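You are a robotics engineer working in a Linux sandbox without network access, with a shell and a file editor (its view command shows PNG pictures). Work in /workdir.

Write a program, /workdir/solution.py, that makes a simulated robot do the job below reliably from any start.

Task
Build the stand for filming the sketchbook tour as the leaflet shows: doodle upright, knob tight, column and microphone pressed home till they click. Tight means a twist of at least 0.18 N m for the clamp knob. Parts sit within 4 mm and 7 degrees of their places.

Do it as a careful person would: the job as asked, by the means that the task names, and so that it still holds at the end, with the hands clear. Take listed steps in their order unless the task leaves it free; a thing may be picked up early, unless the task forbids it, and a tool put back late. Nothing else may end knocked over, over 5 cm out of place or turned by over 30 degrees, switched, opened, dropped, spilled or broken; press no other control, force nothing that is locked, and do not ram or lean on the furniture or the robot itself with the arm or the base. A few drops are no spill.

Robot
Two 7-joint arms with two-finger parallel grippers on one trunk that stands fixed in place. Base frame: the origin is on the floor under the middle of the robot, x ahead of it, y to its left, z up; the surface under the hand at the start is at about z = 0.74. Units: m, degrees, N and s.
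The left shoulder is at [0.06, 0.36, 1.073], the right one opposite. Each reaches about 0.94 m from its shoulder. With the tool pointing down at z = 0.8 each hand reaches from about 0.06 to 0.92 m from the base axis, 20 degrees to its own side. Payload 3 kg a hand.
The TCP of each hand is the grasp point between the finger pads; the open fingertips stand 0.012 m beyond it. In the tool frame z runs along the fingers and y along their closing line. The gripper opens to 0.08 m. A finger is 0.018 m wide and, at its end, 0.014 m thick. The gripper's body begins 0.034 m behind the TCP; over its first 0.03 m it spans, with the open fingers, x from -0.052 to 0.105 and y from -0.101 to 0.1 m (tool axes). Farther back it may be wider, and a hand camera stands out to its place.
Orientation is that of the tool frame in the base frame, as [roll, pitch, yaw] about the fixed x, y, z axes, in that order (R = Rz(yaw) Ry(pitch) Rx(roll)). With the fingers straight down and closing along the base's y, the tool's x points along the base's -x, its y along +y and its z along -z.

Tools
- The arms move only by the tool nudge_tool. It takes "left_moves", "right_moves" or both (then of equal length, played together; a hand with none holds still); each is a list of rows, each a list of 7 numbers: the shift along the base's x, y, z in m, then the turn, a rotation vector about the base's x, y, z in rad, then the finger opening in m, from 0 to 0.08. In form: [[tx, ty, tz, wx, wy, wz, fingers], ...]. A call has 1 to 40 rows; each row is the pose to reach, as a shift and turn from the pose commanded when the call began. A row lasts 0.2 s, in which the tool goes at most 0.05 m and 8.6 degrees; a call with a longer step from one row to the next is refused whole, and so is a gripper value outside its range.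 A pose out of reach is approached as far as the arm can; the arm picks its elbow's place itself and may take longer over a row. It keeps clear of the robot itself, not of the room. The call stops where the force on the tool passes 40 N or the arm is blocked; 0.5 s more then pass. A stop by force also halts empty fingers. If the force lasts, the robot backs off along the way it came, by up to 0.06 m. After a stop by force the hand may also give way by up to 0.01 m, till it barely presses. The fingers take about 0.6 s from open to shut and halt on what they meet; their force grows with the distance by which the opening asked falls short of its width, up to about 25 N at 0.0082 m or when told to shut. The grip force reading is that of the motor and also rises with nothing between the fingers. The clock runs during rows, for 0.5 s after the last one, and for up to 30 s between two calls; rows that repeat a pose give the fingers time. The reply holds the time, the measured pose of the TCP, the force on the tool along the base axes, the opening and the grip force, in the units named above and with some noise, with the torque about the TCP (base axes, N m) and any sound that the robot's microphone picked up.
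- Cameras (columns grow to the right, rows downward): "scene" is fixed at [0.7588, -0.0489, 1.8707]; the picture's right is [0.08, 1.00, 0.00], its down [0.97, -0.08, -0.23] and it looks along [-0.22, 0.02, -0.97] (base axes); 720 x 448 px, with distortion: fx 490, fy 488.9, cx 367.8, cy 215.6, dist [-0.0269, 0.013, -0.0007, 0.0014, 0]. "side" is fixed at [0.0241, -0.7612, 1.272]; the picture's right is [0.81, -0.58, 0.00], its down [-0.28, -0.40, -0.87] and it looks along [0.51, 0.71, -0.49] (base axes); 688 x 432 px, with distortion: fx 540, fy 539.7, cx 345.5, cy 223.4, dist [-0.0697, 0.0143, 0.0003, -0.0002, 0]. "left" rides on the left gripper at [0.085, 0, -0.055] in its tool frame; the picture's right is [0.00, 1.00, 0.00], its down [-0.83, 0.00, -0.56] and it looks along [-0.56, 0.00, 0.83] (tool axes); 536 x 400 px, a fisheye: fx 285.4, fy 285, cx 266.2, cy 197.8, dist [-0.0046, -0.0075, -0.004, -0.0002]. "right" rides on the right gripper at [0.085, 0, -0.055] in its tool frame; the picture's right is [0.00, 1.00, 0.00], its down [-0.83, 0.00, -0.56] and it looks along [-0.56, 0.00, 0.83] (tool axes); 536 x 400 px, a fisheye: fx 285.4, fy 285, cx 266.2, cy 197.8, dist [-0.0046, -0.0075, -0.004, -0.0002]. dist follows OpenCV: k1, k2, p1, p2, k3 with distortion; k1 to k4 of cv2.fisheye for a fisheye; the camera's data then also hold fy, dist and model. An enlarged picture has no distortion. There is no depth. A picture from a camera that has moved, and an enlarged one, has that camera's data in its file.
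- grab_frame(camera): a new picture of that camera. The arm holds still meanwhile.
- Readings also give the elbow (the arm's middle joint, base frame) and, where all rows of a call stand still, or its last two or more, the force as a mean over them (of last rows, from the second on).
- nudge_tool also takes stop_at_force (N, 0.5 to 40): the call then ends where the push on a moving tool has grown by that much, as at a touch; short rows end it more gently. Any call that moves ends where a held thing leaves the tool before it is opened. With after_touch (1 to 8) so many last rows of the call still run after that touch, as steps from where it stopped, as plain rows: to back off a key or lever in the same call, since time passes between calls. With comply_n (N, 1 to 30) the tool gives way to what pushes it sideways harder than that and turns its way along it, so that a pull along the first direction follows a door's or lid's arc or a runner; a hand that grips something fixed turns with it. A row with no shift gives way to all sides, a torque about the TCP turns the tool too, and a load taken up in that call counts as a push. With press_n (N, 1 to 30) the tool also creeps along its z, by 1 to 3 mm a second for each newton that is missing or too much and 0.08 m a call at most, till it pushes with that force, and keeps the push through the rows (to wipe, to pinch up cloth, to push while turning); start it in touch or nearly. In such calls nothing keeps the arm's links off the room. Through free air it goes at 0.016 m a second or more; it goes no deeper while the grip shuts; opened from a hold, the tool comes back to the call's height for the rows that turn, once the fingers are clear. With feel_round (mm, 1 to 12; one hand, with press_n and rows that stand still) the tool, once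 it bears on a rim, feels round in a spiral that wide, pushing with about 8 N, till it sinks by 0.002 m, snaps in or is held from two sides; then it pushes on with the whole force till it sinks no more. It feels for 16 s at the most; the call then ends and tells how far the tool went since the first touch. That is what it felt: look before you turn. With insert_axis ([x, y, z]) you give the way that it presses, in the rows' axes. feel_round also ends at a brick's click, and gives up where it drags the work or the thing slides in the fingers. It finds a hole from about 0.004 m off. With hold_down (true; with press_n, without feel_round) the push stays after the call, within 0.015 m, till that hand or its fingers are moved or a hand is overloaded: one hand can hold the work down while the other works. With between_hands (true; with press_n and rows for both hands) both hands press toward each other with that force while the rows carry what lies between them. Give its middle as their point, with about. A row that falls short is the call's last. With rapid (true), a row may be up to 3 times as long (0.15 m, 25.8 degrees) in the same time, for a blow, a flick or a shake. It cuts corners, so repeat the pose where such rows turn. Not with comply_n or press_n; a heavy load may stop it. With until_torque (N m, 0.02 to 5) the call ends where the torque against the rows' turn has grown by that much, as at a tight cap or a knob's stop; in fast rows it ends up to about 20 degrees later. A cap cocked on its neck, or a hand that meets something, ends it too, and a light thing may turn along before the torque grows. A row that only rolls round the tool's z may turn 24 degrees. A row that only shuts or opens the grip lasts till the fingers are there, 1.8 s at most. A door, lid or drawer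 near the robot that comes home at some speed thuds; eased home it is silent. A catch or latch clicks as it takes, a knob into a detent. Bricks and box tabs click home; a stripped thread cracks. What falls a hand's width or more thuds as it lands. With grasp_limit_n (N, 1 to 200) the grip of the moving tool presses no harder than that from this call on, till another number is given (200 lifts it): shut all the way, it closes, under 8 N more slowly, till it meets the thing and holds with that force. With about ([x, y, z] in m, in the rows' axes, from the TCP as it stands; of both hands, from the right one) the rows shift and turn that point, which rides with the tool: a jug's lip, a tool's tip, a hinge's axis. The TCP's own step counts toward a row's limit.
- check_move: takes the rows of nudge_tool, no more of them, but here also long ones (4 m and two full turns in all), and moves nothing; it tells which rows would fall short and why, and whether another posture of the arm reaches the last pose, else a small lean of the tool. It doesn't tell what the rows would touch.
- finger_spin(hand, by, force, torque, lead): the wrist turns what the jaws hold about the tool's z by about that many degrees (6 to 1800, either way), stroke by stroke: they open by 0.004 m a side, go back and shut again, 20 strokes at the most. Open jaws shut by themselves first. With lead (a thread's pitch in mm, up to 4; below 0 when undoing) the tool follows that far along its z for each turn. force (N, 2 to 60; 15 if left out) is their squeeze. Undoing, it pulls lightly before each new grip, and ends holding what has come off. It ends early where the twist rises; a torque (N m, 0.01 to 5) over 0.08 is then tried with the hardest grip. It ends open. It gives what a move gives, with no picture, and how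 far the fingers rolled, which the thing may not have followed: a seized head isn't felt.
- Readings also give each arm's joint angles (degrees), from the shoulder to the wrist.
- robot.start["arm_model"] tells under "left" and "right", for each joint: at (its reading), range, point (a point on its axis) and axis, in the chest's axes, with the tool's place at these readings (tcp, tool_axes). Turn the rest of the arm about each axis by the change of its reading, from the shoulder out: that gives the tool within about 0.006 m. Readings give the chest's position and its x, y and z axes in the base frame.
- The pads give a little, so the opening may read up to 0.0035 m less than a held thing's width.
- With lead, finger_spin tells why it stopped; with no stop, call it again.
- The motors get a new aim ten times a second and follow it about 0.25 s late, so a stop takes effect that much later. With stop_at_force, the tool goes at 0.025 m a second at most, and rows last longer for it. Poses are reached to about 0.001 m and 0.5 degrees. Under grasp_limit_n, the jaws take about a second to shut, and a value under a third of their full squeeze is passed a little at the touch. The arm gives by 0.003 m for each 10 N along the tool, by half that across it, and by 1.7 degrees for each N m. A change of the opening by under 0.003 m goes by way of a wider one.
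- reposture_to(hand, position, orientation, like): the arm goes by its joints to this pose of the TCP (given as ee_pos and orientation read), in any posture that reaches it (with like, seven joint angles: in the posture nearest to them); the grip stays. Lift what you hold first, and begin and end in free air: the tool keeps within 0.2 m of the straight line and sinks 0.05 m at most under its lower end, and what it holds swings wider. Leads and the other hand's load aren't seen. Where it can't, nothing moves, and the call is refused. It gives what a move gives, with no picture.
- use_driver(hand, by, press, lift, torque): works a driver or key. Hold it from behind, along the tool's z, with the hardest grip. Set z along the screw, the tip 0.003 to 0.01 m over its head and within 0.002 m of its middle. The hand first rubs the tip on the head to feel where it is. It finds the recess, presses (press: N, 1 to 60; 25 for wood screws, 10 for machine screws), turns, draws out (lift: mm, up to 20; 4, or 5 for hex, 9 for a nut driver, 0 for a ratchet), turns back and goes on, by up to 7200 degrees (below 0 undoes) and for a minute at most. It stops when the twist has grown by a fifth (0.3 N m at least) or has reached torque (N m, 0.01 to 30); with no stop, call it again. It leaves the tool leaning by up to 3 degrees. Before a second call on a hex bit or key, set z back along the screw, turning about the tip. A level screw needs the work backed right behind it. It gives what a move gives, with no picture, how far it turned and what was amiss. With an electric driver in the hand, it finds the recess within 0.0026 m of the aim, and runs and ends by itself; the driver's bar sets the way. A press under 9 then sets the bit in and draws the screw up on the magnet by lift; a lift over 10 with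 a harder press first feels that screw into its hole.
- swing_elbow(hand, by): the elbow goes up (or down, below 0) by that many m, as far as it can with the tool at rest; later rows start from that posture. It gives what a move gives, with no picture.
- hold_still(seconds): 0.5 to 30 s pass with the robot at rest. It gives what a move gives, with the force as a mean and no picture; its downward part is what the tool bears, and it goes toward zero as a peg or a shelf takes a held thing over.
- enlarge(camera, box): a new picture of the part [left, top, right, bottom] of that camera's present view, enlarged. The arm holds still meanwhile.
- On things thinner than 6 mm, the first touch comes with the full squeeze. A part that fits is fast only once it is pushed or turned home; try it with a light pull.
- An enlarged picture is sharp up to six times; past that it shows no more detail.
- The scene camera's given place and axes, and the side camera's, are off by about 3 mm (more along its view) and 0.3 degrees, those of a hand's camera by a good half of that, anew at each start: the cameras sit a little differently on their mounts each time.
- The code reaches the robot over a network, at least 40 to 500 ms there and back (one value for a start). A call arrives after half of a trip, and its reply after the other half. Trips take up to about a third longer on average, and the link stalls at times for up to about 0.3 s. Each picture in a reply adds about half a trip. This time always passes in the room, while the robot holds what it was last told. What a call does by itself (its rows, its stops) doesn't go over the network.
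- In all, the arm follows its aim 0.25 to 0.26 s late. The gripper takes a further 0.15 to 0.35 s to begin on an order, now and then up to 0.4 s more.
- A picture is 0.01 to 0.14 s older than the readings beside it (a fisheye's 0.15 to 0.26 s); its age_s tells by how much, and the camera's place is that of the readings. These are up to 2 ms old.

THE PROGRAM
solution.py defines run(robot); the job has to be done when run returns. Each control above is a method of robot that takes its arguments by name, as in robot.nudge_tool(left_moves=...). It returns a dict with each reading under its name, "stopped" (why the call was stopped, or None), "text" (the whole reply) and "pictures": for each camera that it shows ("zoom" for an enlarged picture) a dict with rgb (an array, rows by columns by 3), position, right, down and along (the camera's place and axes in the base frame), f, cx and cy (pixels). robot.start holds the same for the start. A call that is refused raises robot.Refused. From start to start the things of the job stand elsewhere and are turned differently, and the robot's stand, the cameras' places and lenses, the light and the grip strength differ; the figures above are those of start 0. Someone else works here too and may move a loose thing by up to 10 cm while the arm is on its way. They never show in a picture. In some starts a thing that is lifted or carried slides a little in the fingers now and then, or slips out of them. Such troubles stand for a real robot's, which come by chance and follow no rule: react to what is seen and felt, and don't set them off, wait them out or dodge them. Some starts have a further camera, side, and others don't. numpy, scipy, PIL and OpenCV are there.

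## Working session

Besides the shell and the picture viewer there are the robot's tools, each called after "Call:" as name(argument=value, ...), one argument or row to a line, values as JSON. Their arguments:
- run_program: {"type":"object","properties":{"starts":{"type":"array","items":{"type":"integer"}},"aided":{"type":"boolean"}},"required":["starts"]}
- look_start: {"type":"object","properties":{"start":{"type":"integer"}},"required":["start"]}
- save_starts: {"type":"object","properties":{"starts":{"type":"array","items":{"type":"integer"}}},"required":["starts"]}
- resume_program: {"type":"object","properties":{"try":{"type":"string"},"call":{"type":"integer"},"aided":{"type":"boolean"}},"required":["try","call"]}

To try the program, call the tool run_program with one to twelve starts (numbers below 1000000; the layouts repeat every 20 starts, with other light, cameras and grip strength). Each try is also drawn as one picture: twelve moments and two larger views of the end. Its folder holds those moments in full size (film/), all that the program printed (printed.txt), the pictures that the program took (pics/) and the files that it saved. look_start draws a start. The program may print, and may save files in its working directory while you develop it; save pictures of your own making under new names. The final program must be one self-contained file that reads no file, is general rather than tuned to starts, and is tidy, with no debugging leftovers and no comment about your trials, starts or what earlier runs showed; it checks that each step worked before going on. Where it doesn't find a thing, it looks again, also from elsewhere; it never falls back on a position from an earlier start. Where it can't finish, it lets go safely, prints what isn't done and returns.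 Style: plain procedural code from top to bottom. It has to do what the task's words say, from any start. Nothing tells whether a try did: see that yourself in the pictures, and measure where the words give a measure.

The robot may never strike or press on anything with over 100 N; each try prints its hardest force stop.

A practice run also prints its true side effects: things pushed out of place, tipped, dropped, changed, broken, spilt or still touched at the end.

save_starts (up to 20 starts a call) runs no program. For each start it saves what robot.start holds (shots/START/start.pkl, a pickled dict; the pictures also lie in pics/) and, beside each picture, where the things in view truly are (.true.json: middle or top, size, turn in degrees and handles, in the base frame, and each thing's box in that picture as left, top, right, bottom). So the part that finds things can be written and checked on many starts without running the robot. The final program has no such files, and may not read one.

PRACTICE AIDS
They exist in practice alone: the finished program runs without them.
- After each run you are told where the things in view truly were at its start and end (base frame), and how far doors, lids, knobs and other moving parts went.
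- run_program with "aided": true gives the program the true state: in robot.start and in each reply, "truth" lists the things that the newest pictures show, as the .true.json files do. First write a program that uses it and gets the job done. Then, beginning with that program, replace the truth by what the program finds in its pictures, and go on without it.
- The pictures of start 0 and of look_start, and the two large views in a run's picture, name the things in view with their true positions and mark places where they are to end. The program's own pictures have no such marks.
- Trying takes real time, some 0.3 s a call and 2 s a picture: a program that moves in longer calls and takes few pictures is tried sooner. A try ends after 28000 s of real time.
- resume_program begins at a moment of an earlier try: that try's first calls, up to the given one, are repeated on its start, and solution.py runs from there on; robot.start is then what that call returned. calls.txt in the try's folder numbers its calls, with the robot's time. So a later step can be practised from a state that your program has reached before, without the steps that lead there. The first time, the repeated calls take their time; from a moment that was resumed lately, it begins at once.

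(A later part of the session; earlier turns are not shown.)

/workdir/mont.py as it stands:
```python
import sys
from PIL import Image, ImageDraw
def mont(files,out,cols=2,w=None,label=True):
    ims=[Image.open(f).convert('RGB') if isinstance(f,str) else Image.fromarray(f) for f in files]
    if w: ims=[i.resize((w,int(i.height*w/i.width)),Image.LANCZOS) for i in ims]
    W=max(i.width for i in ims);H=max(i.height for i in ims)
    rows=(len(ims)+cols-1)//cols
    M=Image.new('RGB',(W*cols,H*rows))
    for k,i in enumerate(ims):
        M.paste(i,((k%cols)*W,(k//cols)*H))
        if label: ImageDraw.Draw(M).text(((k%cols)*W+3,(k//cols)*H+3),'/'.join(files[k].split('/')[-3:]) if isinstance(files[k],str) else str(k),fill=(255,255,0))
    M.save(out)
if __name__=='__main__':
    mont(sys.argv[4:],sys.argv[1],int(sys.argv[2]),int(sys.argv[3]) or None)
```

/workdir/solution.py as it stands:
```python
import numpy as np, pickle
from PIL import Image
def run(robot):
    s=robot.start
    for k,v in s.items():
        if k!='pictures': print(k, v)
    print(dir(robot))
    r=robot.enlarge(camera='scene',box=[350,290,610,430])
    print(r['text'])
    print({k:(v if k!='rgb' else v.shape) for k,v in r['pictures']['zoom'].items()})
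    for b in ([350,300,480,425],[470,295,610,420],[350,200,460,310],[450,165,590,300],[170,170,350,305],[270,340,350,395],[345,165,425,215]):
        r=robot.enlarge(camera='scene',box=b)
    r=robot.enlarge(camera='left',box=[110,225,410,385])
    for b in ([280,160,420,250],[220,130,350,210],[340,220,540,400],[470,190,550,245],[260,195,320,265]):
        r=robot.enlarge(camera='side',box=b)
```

View /tmp/a.png

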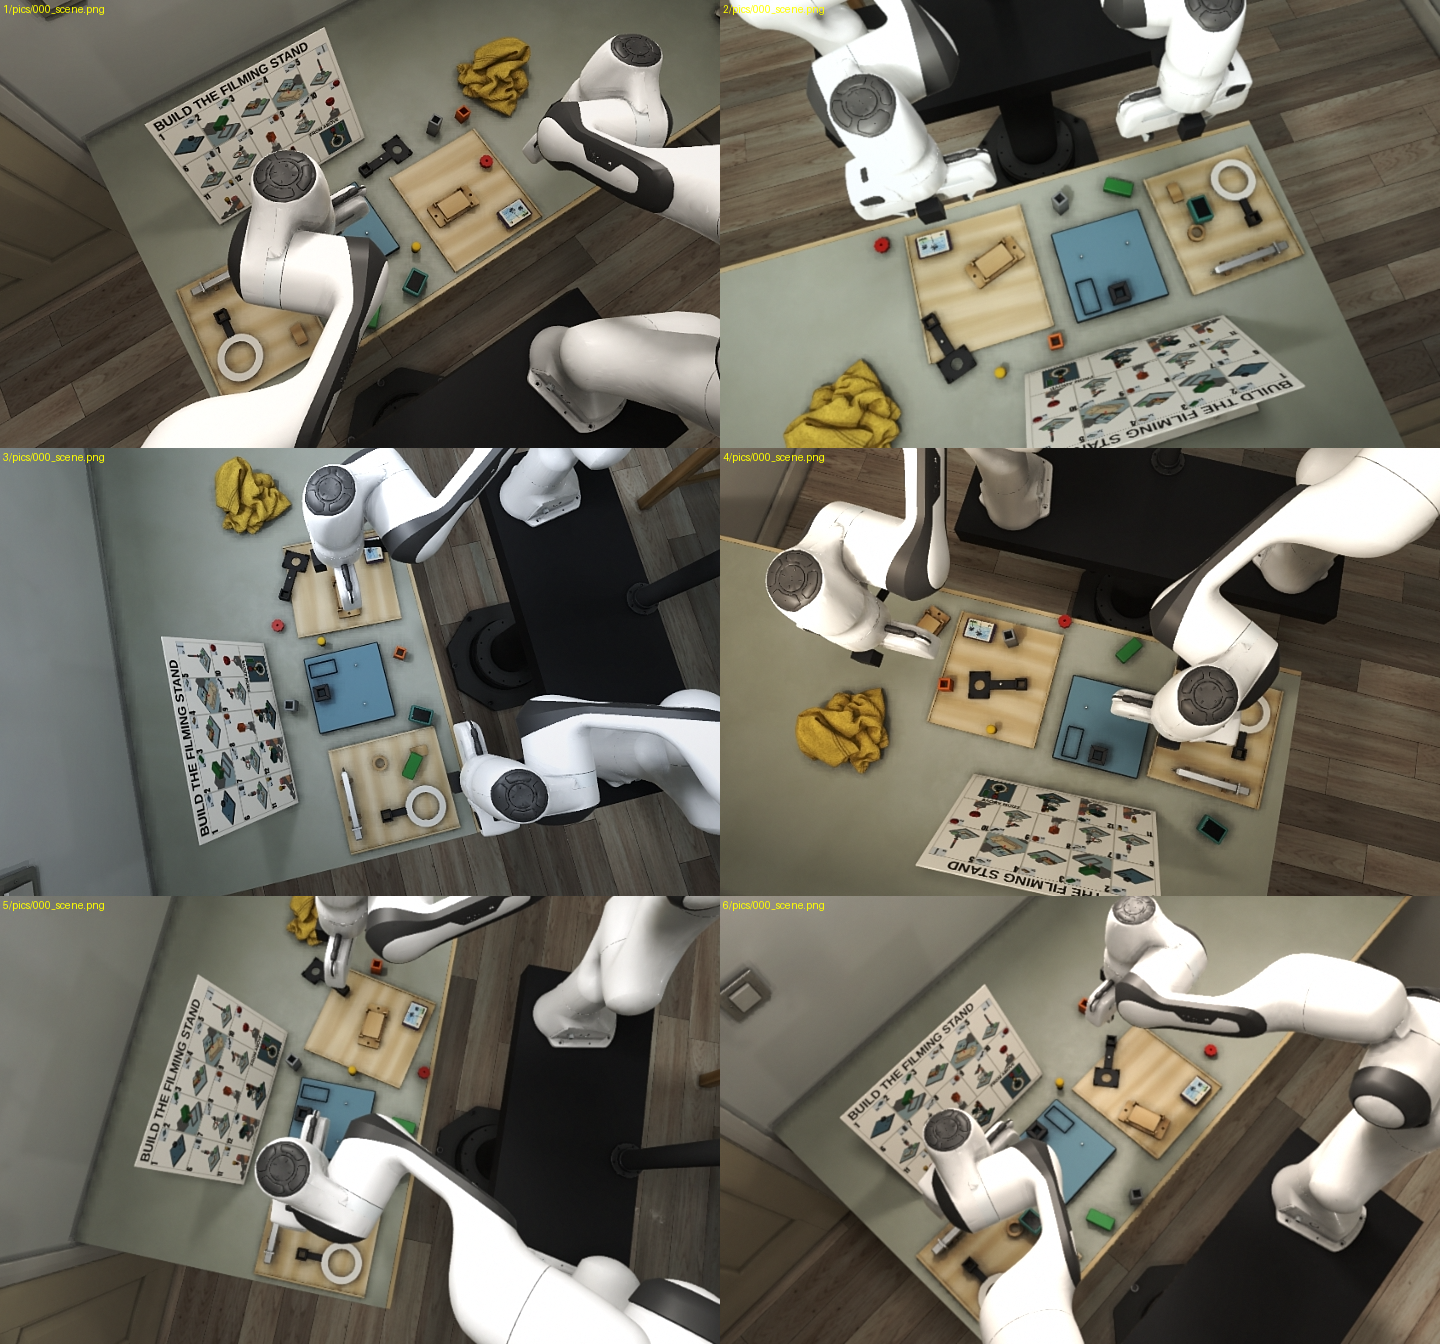

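View /tmp/b.png

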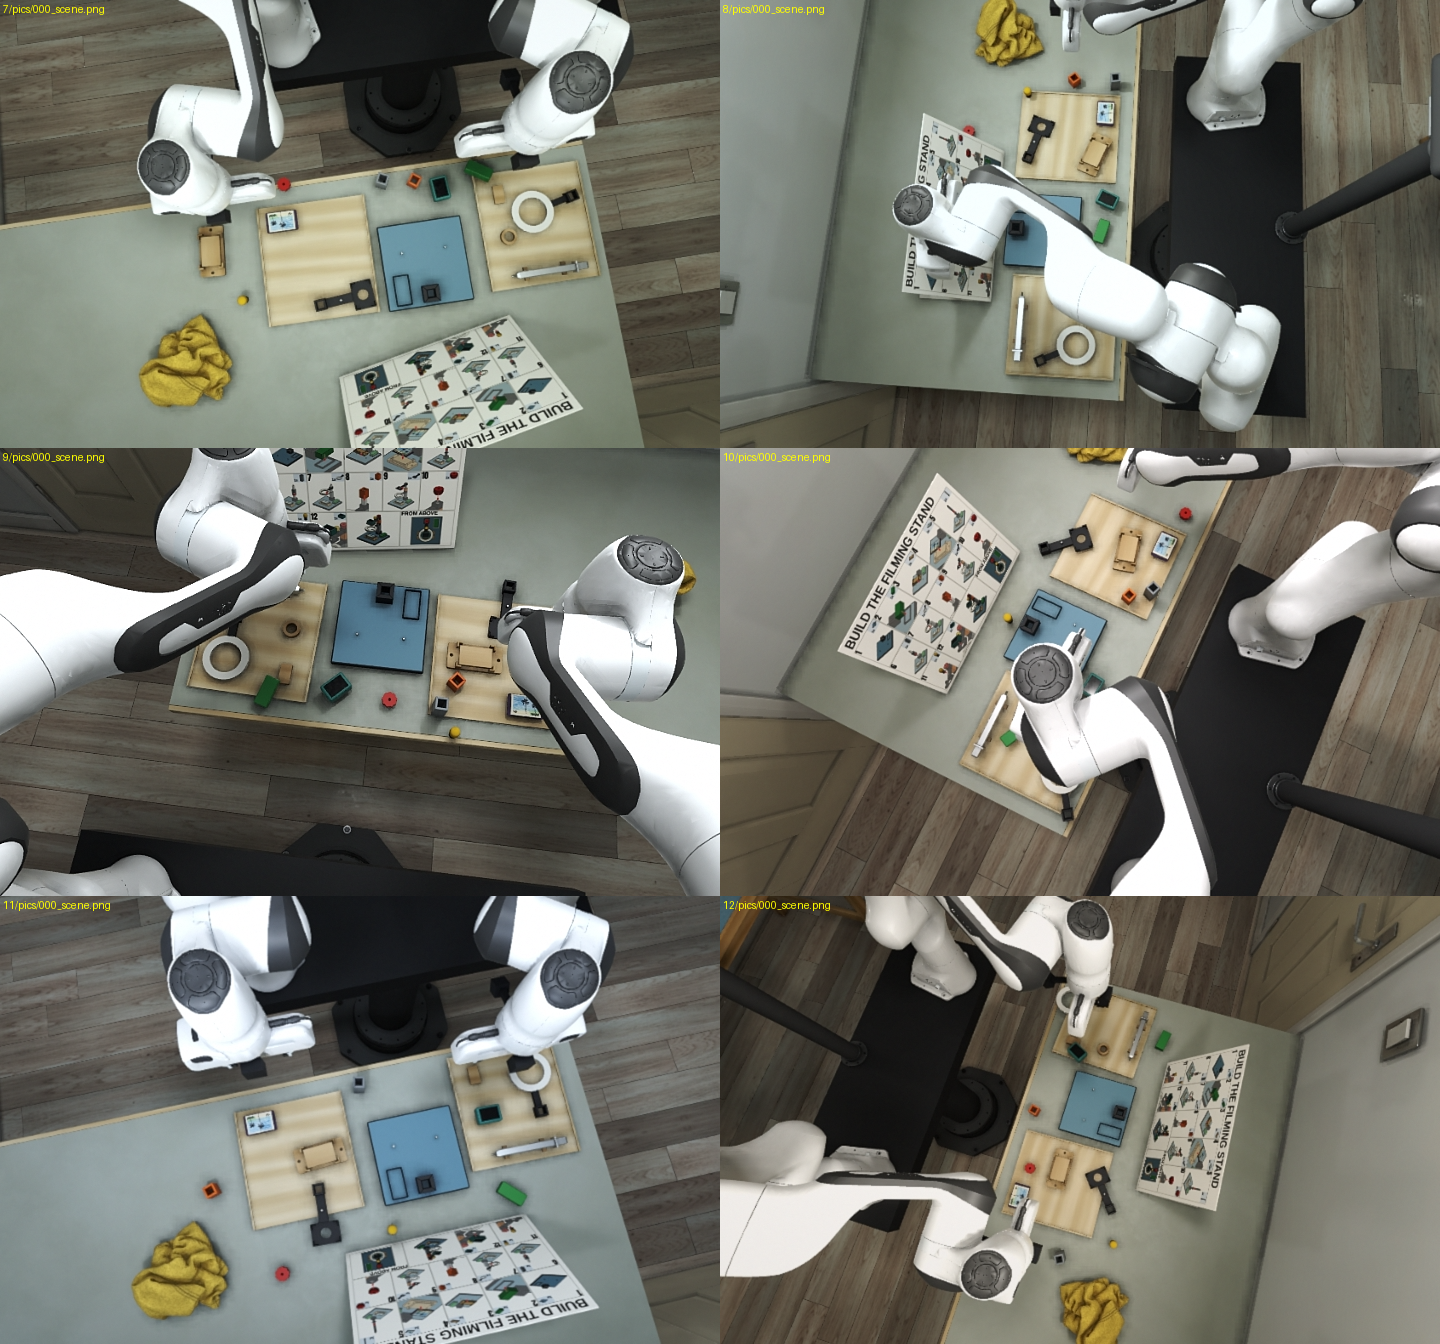

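View /tmp/c.png

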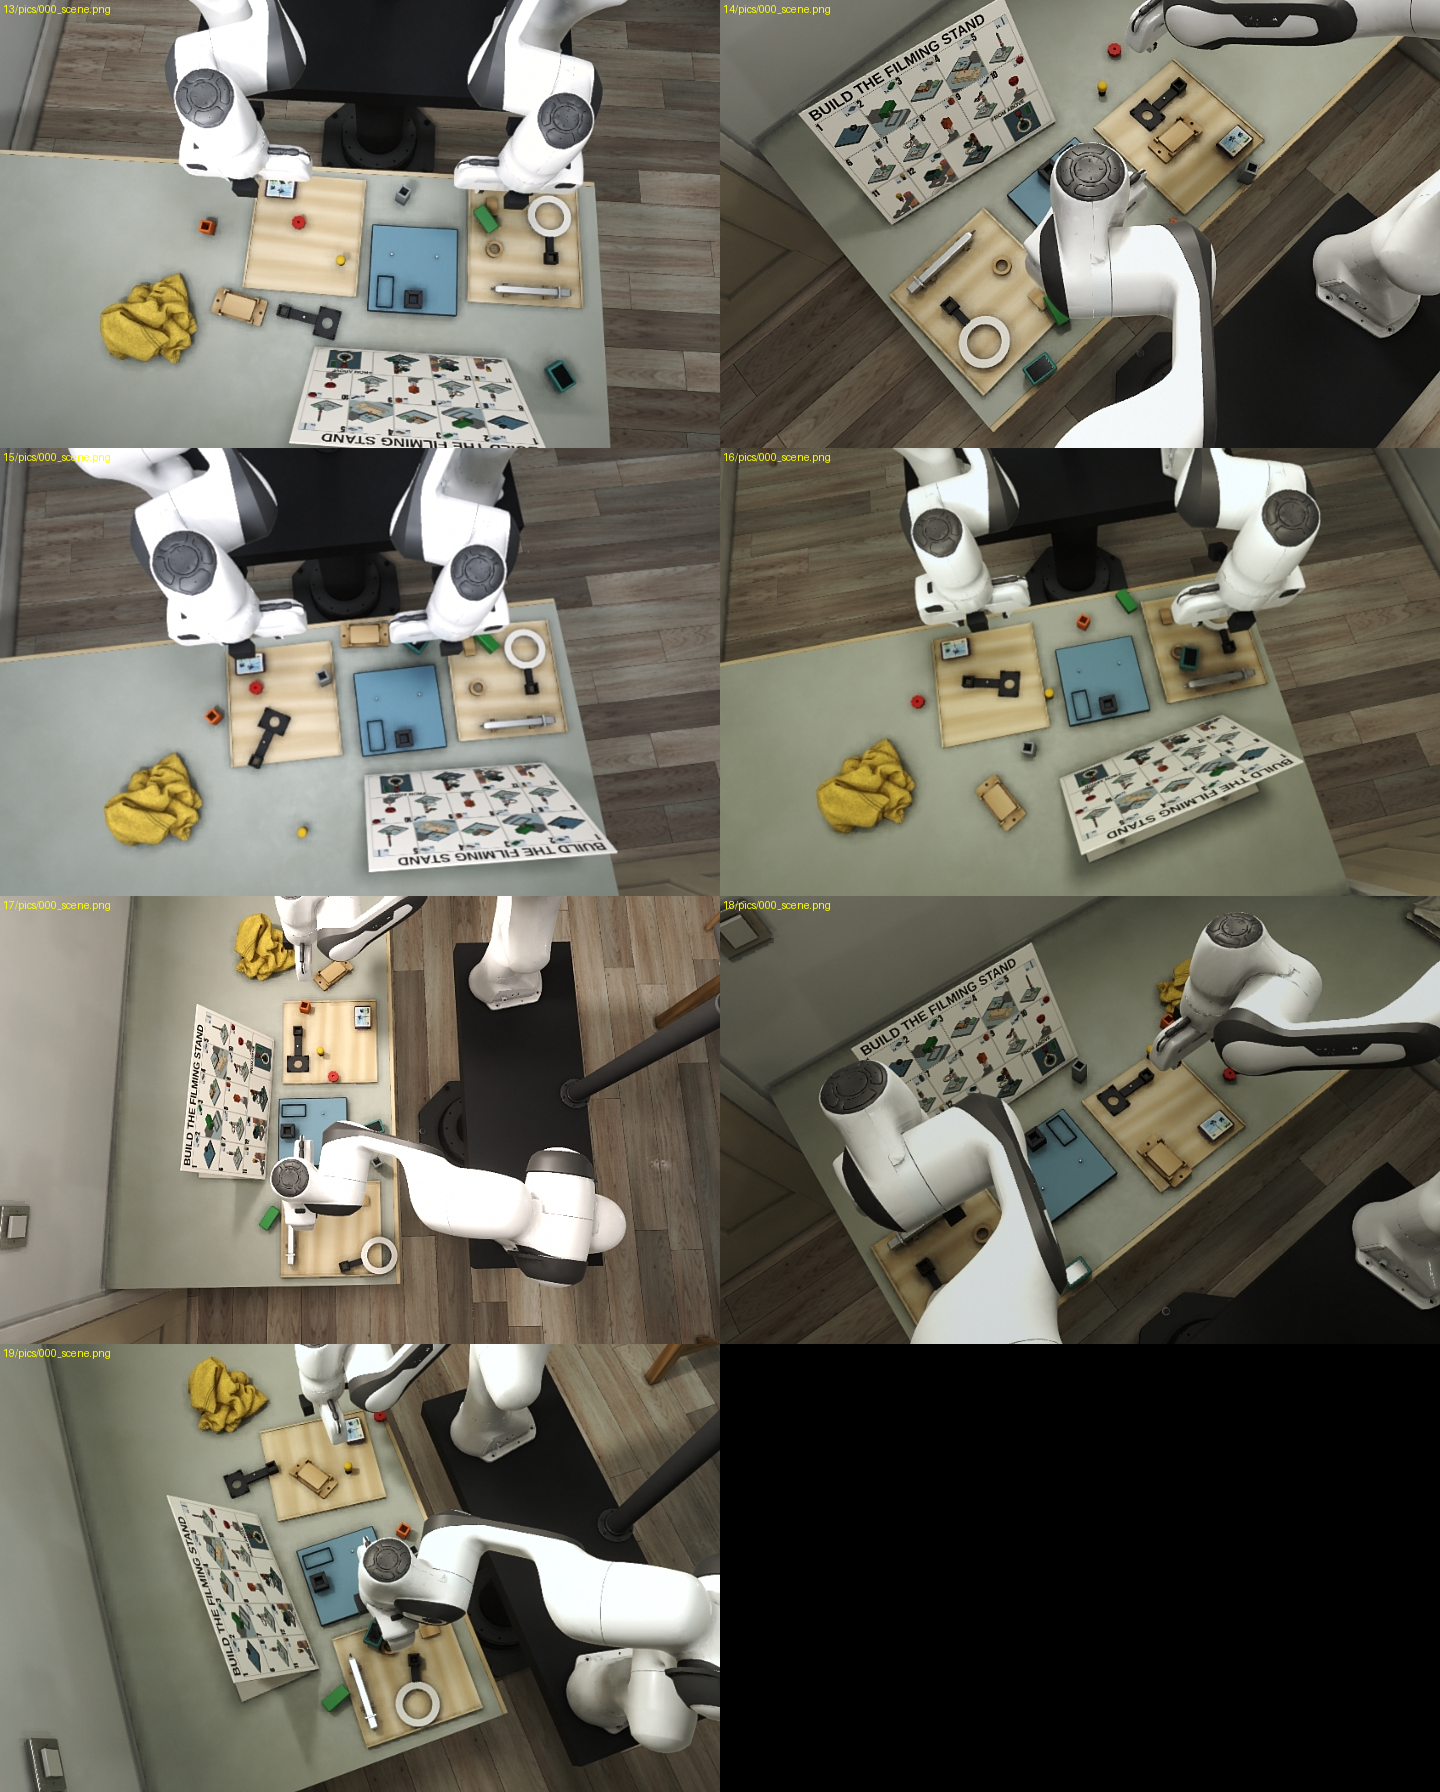

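```bash
cd /workdir; python3 -c "
import pickle,numpy as np
for s in range(20):
    d=pickle.load(open(f'shots/{s}/start.pkl','rb'))
    p=d['pictures']
    print(s,d['left_ee_pos'],d['left_orientation'],d['right_ee_pos'],d['right_orientation'],d['chest position'],list(p))
    for c in p: print('     ',c,np.round(p[c]['position'],3),np.round(p[c]['along'],2),p[c]['f'],p[c]['rgb'].shape,p[c].get('model'),p[c].get('dist'))
" | head -120; python3 -c "import cv2,scipy,sys;print(cv2.__version__,scipy.__version__,sys.version)"; pip list 2>/dev/null | head -50
```

```text
0 [0.507, 0.1541, 1.0424] [180.0, 0.0, 180.0] [0.5154, -0.2908, 1.0001] [180.0, 0.0, -180.0] [0.0, 0.0, 1.0731] ['scene', 'right', 'left', 'side']
      scene [ 0.759 -0.049  1.871] [-0.22  0.02 -0.97] 490.0 (448, 720, 3) radial [-0.0269  0.013  -0.0007  0.0014  0.    ]
      right [ 0.431 -0.291  1.055] [ 0.56  0.   -0.83] 285.4 (400, 536, 3) fisheye [-0.0046 -0.0075 -0.004  -0.0002]
      left [0.422 0.155 1.097] [ 0.56  0.   -0.83] 285.4 (400, 536, 3) fisheye [-0.0046 -0.0075 -0.004  -0.0002]
      side [ 0.024 -0.761  1.272] [ 0.51  0.71 -0.49] 540.0 (432, 688, 3) radial [-0.0697  0.0143  0.0003 -0.0002  0.    ]
1 [0.4847, -0.0196, 1.0672] [-180.0, 0.0, 180.0] [0.424, -0.5343, 0.9915] [-180.0, 0.0, -180.0] [0.0002, 0.0001, 1.073] ['scene', 'right', 'left', 'side']
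      scene [0.262 0.013 1.819] [ 0.27 -0.17 -0.95] 470.1 (448, 720, 3) radial [-0.0269  0.013  -0.0007  0.0014  0.    ]
      right [ 0.339 -0.534  1.046] [ 0.56  0.   -0.83] 285.4 (400, 536, 3) fisheye [-0.0046 -0.0075 -0.004  -0.0002]
      left [ 0.399 -0.019  1.122] [ 0.56  0.   -0.83] 285.4 (400, 536, 3) fisheye [-0.0046 -0.0075 -0.004  -0.0002]
      side [0.15  0.575 1.435] [ 0.38 -0.65 -0.66] 466.3 (432, 688, 3) radial [-0.0697  0.0143  0.0003 -0.0002  0.    ]
2 [0.5392, 0.1928, 1.0522] [-180.0, 0.0, 180.0] [0.5546, -0.2105, 1.0475] [180.0, 0.0, -180.0] [-0.0001, 0.0001, 1.0731] ['scene', 'right', 'left', 'side']
      scene [ 0.904 -0.066  1.78 ] [-0.33  0.1  -0.94] 500.0 (448, 720, 3) radial [-0.0269  0.013  -0.0007  0.0014  0.    ]
      right [ 0.47  -0.21   1.102] [ 0.56 -0.   -0.83] 285.4 (400, 536, 3) fisheye [-0.0046 -0.0075 -0.004  -0.0002]
      left [0.454 0.192 1.107] [ 0.56 -0.   -0.83] 285.4 (400, 536, 3) fisheye [-0.0046 -0.0075 -0.004  -0.0002]
      side [0.11  1.188 2.038] [ 0.26 -0.65 -0.71] 555.6 (432, 688, 3) radial [-0.0697  0.0143  0.0003 -0.0002  0.    ]
3 [0.4614, 0.2939, 0.9945] [180.0, 0.0, 180.0] [0.612, -0.1551, 1.0457] [-180.0, 0.0, -180.0] [-0.0001, 0.0, 1.073] ['scene', 'right', 'left', 'side']
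      scene [0.637 0.156 1.857] [-0.03 -0.14 -0.99] 428.2 (448, 720, 3) radial [-0.0269  0.013  -0.0007  0.0014  0.    ]
      right [ 0.528 -0.156  1.101] [ 0.56  0.   -0.83] 285.4 (400, 536, 3) fisheye [-0.0046 -0.0075 -0.004  -0.0002]
      left [0.376 0.294 1.05 ] [ 0.56  0.   -0.83] 285.4 (400, 536, 3) fisheye [-0.0046 -0.0075 -0.004  -0.0002]
      side [-0.102 -0.999  1.326] [ 0.56  0.75 -0.36] 555.6 (432, 688, 3) radial [-0.0697  0.0143  0.0003 -0.0002  0.    ]
4 [0.5491, 0.1, 1.0267] [-180.0, 0.0, -180.0] [0.5375, -0.3953, 1.0599] [180.0, 0.0, 180.0] [0.0001, -0.0001, 1.0729] ['scene', 'right', 'left', 'side']
      scene [ 0.662 -0.014  1.846] [-0.21 -0.05 -0.98] 471.6 (448, 720, 3) radial [-0.0269  0.013  -0.0007  0.0014  0.    ]
      right [ 0.453 -0.396  1.115] [ 0.56  0.   -0.83] 285.4 (400, 536, 3) fisheye [-0.0046 -0.0075 -0.004  -0.0002]
      left [0.464 0.1   1.081] [ 0.56 -0.   -0.83] 285.4 (400, 536, 3) fisheye [-0.0046 -0.0075 -0.004  -0.0002]
      side [0.126 0.759 1.209] [ 0.39 -0.82 -0.43] 497.3 (432, 688, 3) radial [-0.0697  0.0143  0.0003 -0.0002  0.    ]
5 [0.59, 0.1903, 1.0484] [180.0, 0.0, -180.0] [0.613, -0.2474, 1.0783] [180.0, 0.0, -180.0] [0.0001, 0.0001, 1.0731] ['scene', 'right', 'left', 'side']
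      scene [0.484 0.19  1.857] [ 0.03 -0.16 -0.99] 430.8 (448, 720, 3) radial [-0.0269  0.013  -0.0007  0.0014  0.    ]
      right [ 0.528 -0.247  1.133] [ 0.56 -0.   -0.83] 285.4 (400, 536, 3) fisheye [-0.0046 -0.0075 -0.004  -0.0002]
      left [0.505 0.19  1.104] [ 0.56  0.   -0.83] 285.4 (400, 536, 3) fisheye [-0.0046 -0.0075 -0.004  -0.0002]
      side [0.395 0.939 1.101] [ 0.19 -0.93 -0.31] 555.6 (432, 688, 3) radial [-0.0697  0.0143  0.0003 -0.0002  0.    ]
6 [0.5613, 0.147, 1.0612] [180.0, 0.0, -180.0] [0.5982, -0.3081, 1.0875] [180.0, 0.0, 180.0] [-0.0002, 0.0001, 1.0731] ['scene', 'right', 'left', 'side']
      scene [0.226 0.229 2.151] [ 0.24 -0.27 -0.93] 602.5 (448, 720, 3) radial [-0.0269  0.013  -0.0007  0.0014  0.    ]
      right [ 0.513 -0.308  1.142] [ 0.56  0.   -0.83] 285.4 (400, 536, 3) fisheye [-0.0046 -0.0075 -0.004  -0.0002]
      left [0.477 0.146 1.116] [ 0.56  0.   -0.83] 285.4 (400, 536, 3) fisheye [-0.0046 -0.0075 -0.004  -0.0002]
      side [0.032 1.022 1.405] [ 0.36 -0.82 -0.44] 555.6 (432, 688, 3) radial [-0.0697  0.0143  0.0003 -0.0002  0.    ]
7 [0.4842, 0.0344, 1.082] [-180.0, 0.0, -180.0] [0.4891, -0.4768, 0.9968] [-180.0, 0.0, -180.0] [0.0, 0.0001, 1.073] ['scene', 'right', 'left', 'side']
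      scene [ 0.658 -0.232  1.89 ] [-0.11  0.02 -0.99] 482.8 (448, 720, 3) radial [-0.0269  0.013  -0.0007  0.0014  0.    ]
      right [ 0.403 -0.476  1.052] [ 0.56  0.   -0.83] 285.4 (400, 536, 3) fisheye [-0.0046 -0.0075 -0.004  -0.0002]
      left [0.399 0.034 1.138] [ 0.56  0.   -0.83] 285.4 (400, 536, 3) fisheye [-0.0046 -0.0075 -0.004  -0.0002]
      side [ 0.012 -1.349  2.07 ] [ 0.3   0.66 -0.69] 555.6 (432, 688, 3) radial [-0.0697  0.0143  0.0003 -0.0002  0.    ]
8 [0.6639, 0.1262, 1.0773] [180.0, 0.0, 180.0] [0.4449, -0.3906, 1.0661] [-180.0, 0.0, -180.0] [-0.0002, -0.0001, 1.0732] ['scene', 'right', 'left', 'side']
      scene [0.364 0.311 2.224] [ 0.01 -0.2  -0.98] 553.7 (448, 720, 3) radial [-0.0269  0.013  -0.0007  0.0014  0.    ]
      right [ 0.36  -0.39   1.121] [ 0.56  0.   -0.83] 285.4 (400, 536, 3) fisheye [-0.0046 -0.0075 -0.004  -0.0002]
      left [0.578 0.126 1.132] [ 0.56  0.   -0.83] 285.4 (400, 536, 3) fisheye [-0.0046 -0.0075 -0.004  -0.0002]
      side [-0.039 -0.771  1.287] [ 0.52  0.72 -0.46] 528.0 (432, 688, 3) radial [-0.0697  0.0143  0.0003 -0.0002  0.    ]
9 [0.6303, 0.1377, 1.0355] [180.0, 0.0, -180.0] [0.5389, -0.3296, 1.0245] [-180.0, 0.0, -180.0] [-0.0, 0.0, 1.073] ['scene', 'right', 'left', 'side']
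      scene [ 0.241 -0.055  1.754] [ 0.31  0.04 -0.95] 492.9 (448, 720, 3) radial [-0.0269  0.013  -0.0007  0.0014  0.    ]
      right [ 0.454 -0.329  1.08 ] [ 0.56  0.   -0.83] 285.4 (400, 536, 3) fisheye [-0.0046 -0.0075 -0.004  -0.0002]
      left [0.545 0.137 1.091] [ 0.56  0.   -0.83] 285.4 (400, 536, 3) fisheye [-0.0046 -0.0075 -0.004  -0.0002]
      side [1.013 0.348 1.573] [-0.46 -0.42 -0.78] 431.9 (432, 688, 3) radial [-0.0697  0.0143  0.0003 -0.0002  0.    ]
10 [0.4087, 0.0374, 1.0707] [-180.0, 0.0, 180.0] [0.4729, -0.48, 1.0043] [180.0, 0.0, -180.0] [0.0003, -0.0001, 1.073] ['scene', 'right', 'left', 'side']
      scene [0.338 0.073 1.847] [ 0.06 -0.14 -0.99] 435.4 (448, 720, 3) radial [-0.0269  0.013  -0.0007  0.0014  0.    ]
      right [ 0.388 -0.479  1.059] [ 0.56  0.   -0.83] 285.4 (400, 536, 3) fisheye [-0.0046 -0.0075 -0.004  -0.0002]
      left [0.324 0.036 1.126] [ 0.56  0.   -0.83] 285.4 (400, 536, 3) fisheye [-0.0046 -0.0075 -0.004  -0.0002]
      side [0.225 0.738 1.26 ] [ 0.2  -0.84 -0.5 ] 457.6 (432, 688, 3) radial [-0.0697  0.0143  0.0003 -0.0002  0.    ]
11 [0.4818, 0.0556, 1.0425] [180.0, 0.0, 180.0] [0.4121, -0.3636, 1.0791] [-179.9, -0.1, 180.0] [-0.0, 0.0001, 1.0729] ['scene', 'right', 'left', 'side']
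      scene [ 0.681 -0.231  1.835] [-0.18  0.04 -0.98] 464.8 (448, 720, 3) radial [-0.0269  0.013  -0.0007  0.0014  0.    ]
      right [ 0.327 -0.363  1.134] [ 0.56 -0.   -0.83] 285.4 (400, 536, 3) fisheye [-0.0046 -0.0075 -0.004  -0.0002]
      left [0.397 0.055 1.098] [ 0.56  0.   -0.83] 285.4 (400, 536, 3) fisheye [-0.0046 -0.0075 -0.004  -0.0002]
      side [ 0.17  -1.223  1.57 ] [ 0.28  0.78 -0.56] 555.6 (432, 688, 3) radial [-0.0697  0.0143  0.0003 -0.0002  0.    ]
12 [0.5773, 0.22, 1.0584] [180.0, 0.0, 180.0] [0.5886, -0.3472, 1.0029] [180.0, 0.0, 180.0] [0.0001, 0.0001, 1.0731] ['scene', 'right', 'left', 'side']
      scene [ 0.692 -0.174  1.829] [-0.05  0.19 -0.98] 349.8 (448, 720, 3) radial [-0.0269  0.013  -0.0007  0.0014  0.    ]
      right [ 0.503 -0.347  1.058] [ 0.56 -0.   -0.83] 285.4 (400, 536, 3) fisheye [-0.0046 -0.0075 -0.004  -0.0002]
      left [0.493 0.22  1.114] [ 0.56  0.   -0.83] 285.4 (400, 536, 3) fisheye [-0.0046 -0.0075 -0.004  -0.0002]
      side [-0.102  0.931  1.573] [ 0.51 -0.63 -0.58] 555.6 (432, 688, 3) radial [-0.0697  0.0143  0.0003 -0.0002  0.    ]
13 [0.4943, 0.2406, 1.0132] [-180.0, 0.0, -180.0] [0.5127, -0.2003, 1.0582] [180.0, 0.0, 180.0] [-0.0, 0.0001, 1.0733] ['scene', 'right', 'left', 'side']
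      scene [0.788 0.012 1.857] [-0.26 -0.01 -0.97] 488.4 (448, 720, 3) radial [-0.0269  0.013  -0.0007  0.0014  0.    ]
      right [ 0.428 -0.2    1.113] [ 0.56  0.   -0.83] 285.4 (400, 536, 3) fisheye [-0.0046 -0.0075 -0.004  -0.0002]
      left [0.409 0.241 1.068] [ 0.56  0.   -0.83] 285.4 (400, 536, 3) fisheye [-0.0046 -0.0075 -0.004  -0.0002]
      side [-0.409  1.207  1.763] [ 0.57 -0.6  -0.56] 555.6 (432, 688, 3) radial [-0.0697  0.0143  0.0003 -0.0002  0.    ]
14 [0.4075, 0.0502, 1.0592] [180.0, 0.0, 180.0] [0.5994, -0.3285, 1.0258] [180.0, 0.0, 180.0] [-0.0, -0.0, 1.0728] ['scene', 'right', 'left', 'side']
      scene [0.259 0.189 1.842] [ 0.22 -0.21 -0.95] 543.3 (448, 720, 3) radial [-0.0269  0.013  -0.0007  0.0014  0.    ]
      right [ 0.515 -0.329  1.081] [ 0.56  0.   -0.83] 285.4 (400, 536, 3) fisheye [-0.0046 -0.0075 -0.004  -0.0002]
      left [0.322 0.051 1.114] [ 0.56  0.   -0.83] 285.4 (400, 536, 3) fisheye [-0.0046 -0.0075 -0.004  -0.0002]
      side [0.99  0.754 1.807] [-0.35 -0.6  -0.72] 555.6 (432, 688, 3) radial [-0.0697  0.0143  0.0003 -0.0002  0.    ]
15 [0.5066, 0.1761, 0.9969] [-180.0, 0.0, -180.0] [0.4945, -0.1612, 1.0783] [-180.0, 0.0, -180.0] [0.0, -0.0, 1.0731] ['scene', 'right', 'left', 'side']
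      scene [0.728 0.008 1.8  ] [-0.22  0.02 -0.97] 440.5 (448, 720, 3) radial [-0.0269  0.013  -0.0007  0.0014  0.    ]
      right [ 0.41  -0.161  1.134] [ 0.56  0.   -0.83] 285.4 (400, 536, 3) fisheye [-0.0046 -0.0075 -0.004  -0.0002]
      left [0.421 0.177 1.052] [ 0.56  0.   -0.83] 285.4 (400, 536, 3) fisheye [-0.0046 -0.0075 -0.004  -0.0002]
      side [0.303 0.816 1.364] [ 0.22 -0.75 -0.62] 455.0 (432, 688, 3) radial [-0.0697  0.0143  0.0003 -0.0002  0.    ]
16 [0.6775, 0.1581, 1.0714] [-180.0, 0.0, -180.0] [0.555, -0.2786, 0.9937] [180.0, 0.0, -180.0] [0.0001, -0.0001, 1.0731] ['scene', 'right', 'left', 'side']
      scene [ 0.959 -0.148  1.796] [-0.32  0.07 -0.95] 437.9 (448, 720, 3) radial [-0.0269  0.013  -0.0007  0.0014  0.    ]
      right [ 0.47  -0.278  1.049] [ 0.56  0.   -0.83] 285.4 (400, 536, 3) fisheye [-0.0046 -0.0075 -0.004  -0.0002]
      left [0.592 0.157 1.127] [ 0.56  0.   -0.83] 285.4 (400, 536, 3) fisheye [-0.0046 -0.0075 -0.004  -0.0002]
      side [0.158 0.581 1.396] [ 0.44 -0.66 -0.61] 438.5 (432, 688, 3) radial [-0.0697  0.0143  0.0003 -0.0002  0.    ]
17 [0.5951, 0.2694, 1.0173] [180.0, 0.0, -180.0] [0.5977, -0.3237, 1.0119] [180.0, 0.0, -180.0] [-0.0001, 0.0, 1.0731] ['scene', 'right', 'left', 'side']
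      scene [0.458 0.332 2.232] [-0.   -0.19 -0.98] 518.2 (448, 720, 3) radial [-0.0269  0.013  -0.0007  0.0014  0.    ]
      right [ 0.512 -0.324  1.067] [ 0.56  0.   -0.83] 285.4 (400, 536, 3) fisheye [-0.0046 -0.0075 -0.004  -0.0002]
      left [0.51  0.269 1.073] [ 0.56  0.   -0.83] 285.4 (400, 536, 3) fisheye [-0.0046 -0.0075 -0.004  -0.0002]
      side [0.079 0.797 1.423] [ 0.42 -0.66 -0.62] 420.3 (432, 688, 3) radial [-0.0697  0.0143  0.0003 -0.0002  0.    ]
18 [0.6001, 0.3093, 1.0876] [-180.0, 0.0, 180.0] [0.5396, -0.1807, 1.044] [180.0, 0.0, -180.0] [0.0, -0.0, 1.073] ['scene', 'right', 'left', 'side']
      scene [0.262 0.273 1.813] [ 0.34 -0.26 -0.9 ] 512.8 (448, 720, 3) radial [-0.0269  0.013  -0.0007  0.0014  0.    ]
      right [ 0.454 -0.181  1.099] [ 0.56  0.   -0.83] 285.4 (400, 536, 3) fisheye [-0.0046 -0.0075 -0.004  -0.0002]
      left [0.516 0.309 1.143] [ 0.56  0.   -0.83] 285.4 (400, 536, 3) fisheye [-0.0046 -0.0075 -0.004  -0.0002]
      side [0.135 0.753 1.438] [ 0.39 -0.67 -0.63] 422.6 (432, 688, 3) radial [-0.0697  0.0143  0.0003 -0.0002  0.    ]
19 [0.4818, 0.058, 1.0381] [180.0, 0.0, 180.0] [0.4472, -0.3994, 0.983] [180.0, 0.0, -180.0] [-0.0001, 0.0001, 1.0731] ['scene', 'right', 'left', 'side']
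      scene [0.592 0.297 2.158] [-0.1  -0.28 -0.95] 602.5 (448, 720, 3) radial [-0.0269  0.013  -0.0007  0.0014  0.    ]
      right [ 0.361 -0.399  1.038] [ 0.56  0.   -0.83] 285.4 (400, 536, 3) fisheye [-0.0046 -0.0075 -0.004  -0.0002]
      left [0.397 0.057 1.093] [ 0.56  0.   -0.83] 285.4 (400, 536, 3) fisheye [-0.0046 -0.0075 -0.004  -0.0002]
      side [-0.165 -0.922  2.307] [ 0.35  0.4  -0.85] 555.6 (432, 688, 3) radial [-0.0697  0.0143  0.0003 -0.0002  0.    ]
4.12.0 1.16.1 3.13.15 (main, Aug  5 2026, 12:25:43) [GCC 15.3.0]
```

```bash
cd /workdir; python3 mont.py /tmp/a.png 3 480 shots/{1,2,3,4,5,6,7,8,9,10,11,12}/pics/000_right.png
```

```text
(no output)
```

View /tmp/a.png

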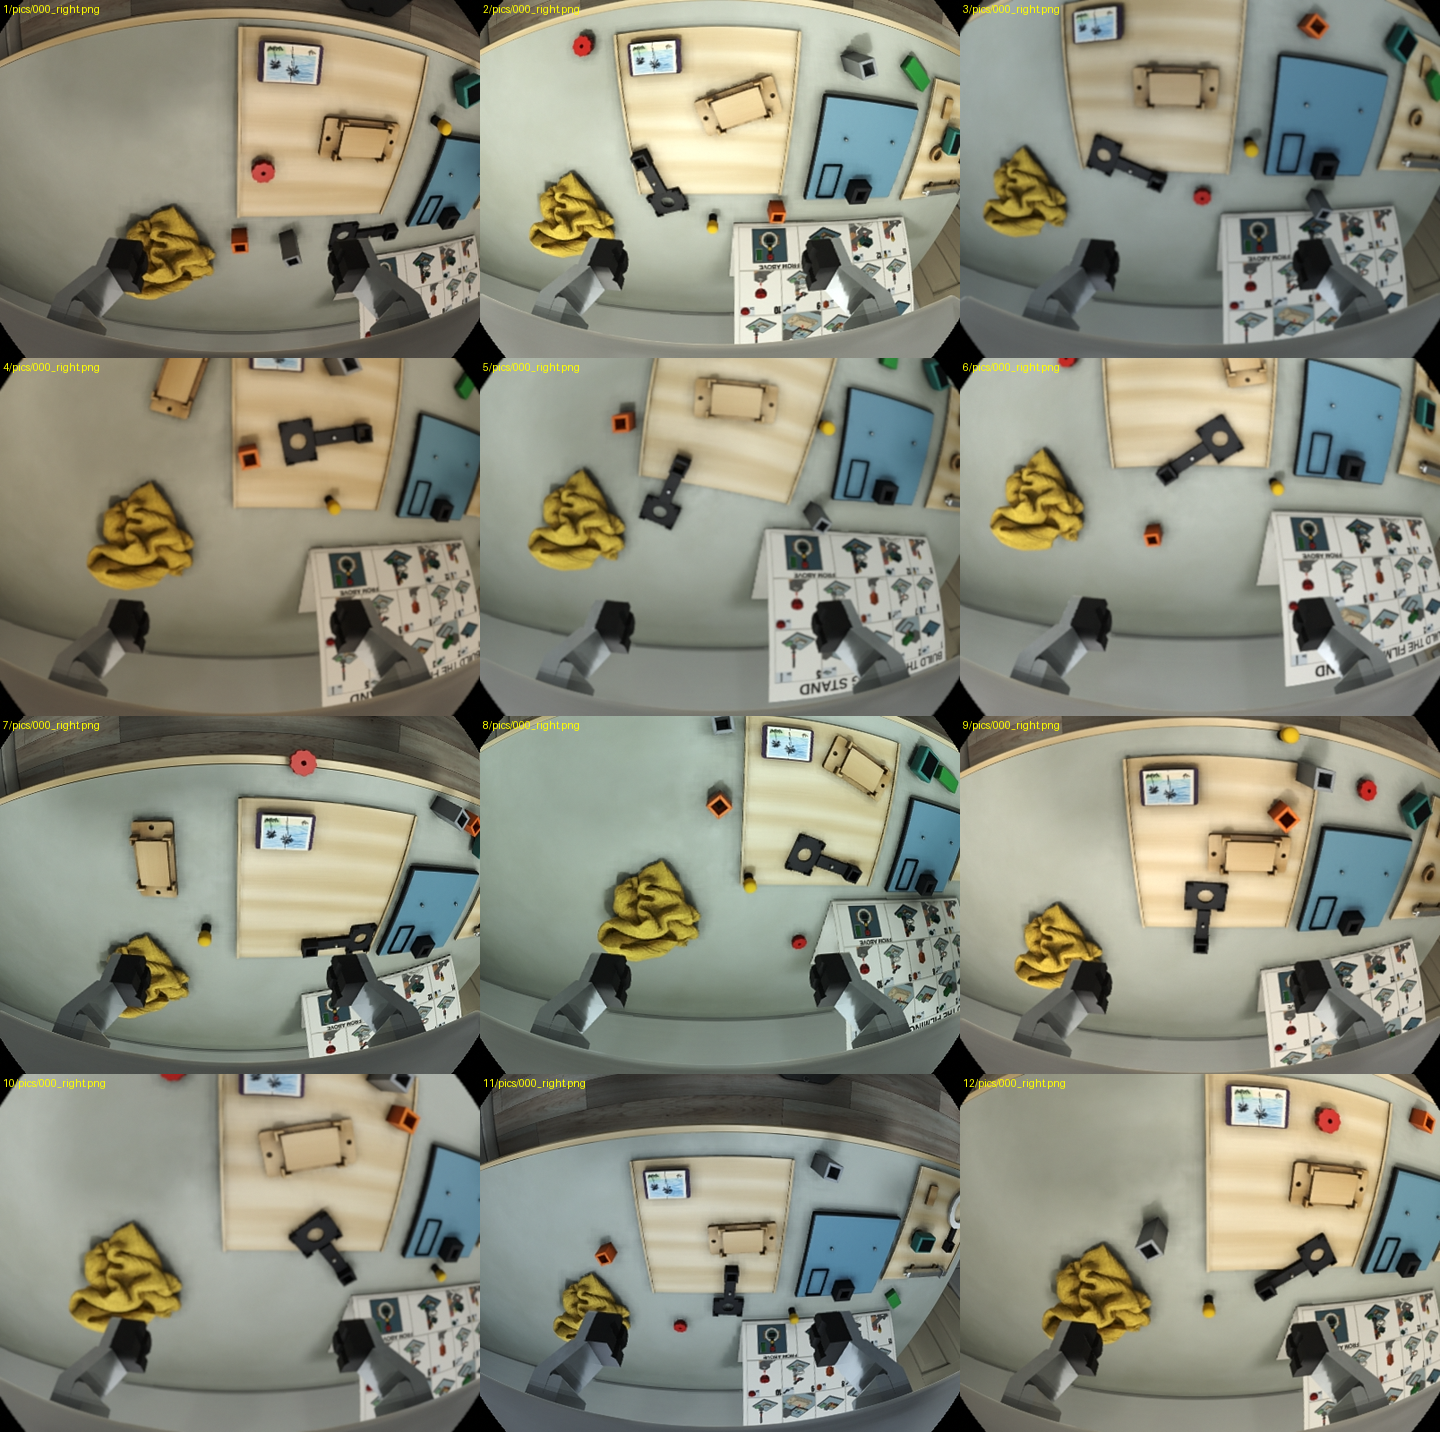

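```bash
cd /workdir; cat runs/001_start0/pics/009_zoom.json; echo; mkdir -p dev; cat > dev/lib0.py <<'E'
import numpy as np, time, pickle
from scipy.spatial.transform import Rotation as Rot
S={}
def call(name,**k):
    t=time.time()
    r=getattr(S['robot'],name)(**k)
    S['r']={**S['r'],**r}
    print('#',name,'%.1fs'%(time.time()-t),r.get('time'),r.get('stopped'),list(r.get('pictures',{}) or {}))
    return r
def tool(h):
    r=S['r'];T=np.eye(4);T[:3,3]=r[h+'_ee_pos'];T[:3,:3]=Rot.from_euler('xyz',r[h+'_orientation'],degrees=True).as_matrix();return T
def TT(p,yaw=0,pitch=0,roll=0):
    T=np.eye(4);T[:3,3]=p
    T[:3,:3]=Rot.from_euler('z',yaw,degrees=True).as_matrix()@Rot.from_euler('x',roll,degrees=True).as_matrix()@Rot.from_euler('y',-pitch,degrees=True).as_matrix()@np.diag([-1,1,-1.]);return T
def move(h,T,g=None,step=0.04,**k):
    A=tool(h);d=T[:3,3]-A[:3,3];w=Rot.from_matrix(T[:3,:3]@A[:3,:3].T).as_rotvec()
    if g is None: g=S.get(h+'g',0.08)
    S[h+'g']=g
    n=int(min(38,max(np.linalg.norm(d)/step,np.degrees(np.linalg.norm(w))/8)))+1
    rows=[[*(d*(i+1)/n),*(w*(i+1)/n),g] for i in range(n)]
    rows.append(rows[-1])
    r=call('nudge_tool',**{h+'_moves':np.array(rows).tolist()},**k)
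    print('   err',np.round((tool(h)[:3,3]-T[:3,3])*1000,1),np.round(np.degrees(Rot.from_matrix(tool(h)[:3,:3]@T[:3,:3].T).as_rotvec()),2),r[h+'_joint angles'],r[h+'_wrist_force'],r[h+'_opening'])
    return r
RC=np.array([[0,-0.8275,-0.5615],[1,0,0],[0,-0.5615,0.8275]]);PC=np.array([0.085,0,-0.055])
def zoom(h,p,rad):
    T=tool(h);q=RC.T@(T[:3,:3].T@(np.array(p)-T[:3,3])-PC)
    th=np.arctan2(np.hypot(*q[:2]),q[2]);uv=np.array([266.2,197.8])+285.2*th*q[:2]/max(1e-9,np.hypot(*q[:2]))
    w=285*rad/np.linalg.norm(q)
    b=[max(0,uv[0]-w),max(0,uv[1]-w),min(535,uv[0]+w),min(399,uv[1]+w)]
    return call('enlarge',camera=h,box=[int(x) for x in b])
def view(h,p,rad,dist,yaw,pitch):
    T=TT([0,0,0],yaw,pitch)
    T[:3,3]=np.array(p)-T[:3,:3]@(PC+RC[:,2]*dist)
    move(h,T)
    return zoom(h,p,rad)
E
cat > dev/e1.py <<'E'
def run(robot):
    S['robot']=robot;S['r']=robot.start
    import os;print(os.getcwd(),os.listdir('.'),os.path.exists('/workdir/dev'))
    r=move('right',TT([0.45,-0.45,1.05]))
    print(r['text']);print([k for k in r])
    r=robot.check_move(right_moves=[[0.45,0.1,-0.25,0,0,0,0.08]]);print(r)
    r=robot.check_move(right_moves=[[0.0,0.1,-0.1,0,0,0,0.08]]);print(r)
    move('left',TT([0.62,0.12,0.93],5,35))
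    for b in ([90,60,270,210],[260,60,440,210],[90,180,270,330],[260,180,440,330]): call('enlarge',camera='left',box=b)
    call('grab_frame',camera='left')
    move('left',TT([0.6,0.12,1.0],5,0))
E
cat dev/lib0.py dev/e1.py > solution.py
```

```text
{"position": [0.4216, 0.1547, 1.0973], "right": [-0.0021, 1.0, -0.0001], "down": [0.8274, 0.0019, 0.5616], "along": [0.5616, 0.001, -0.8274], "f": 377.4, "cx": 282.2, "cy": 80.3, "age_s": 0.236}
```

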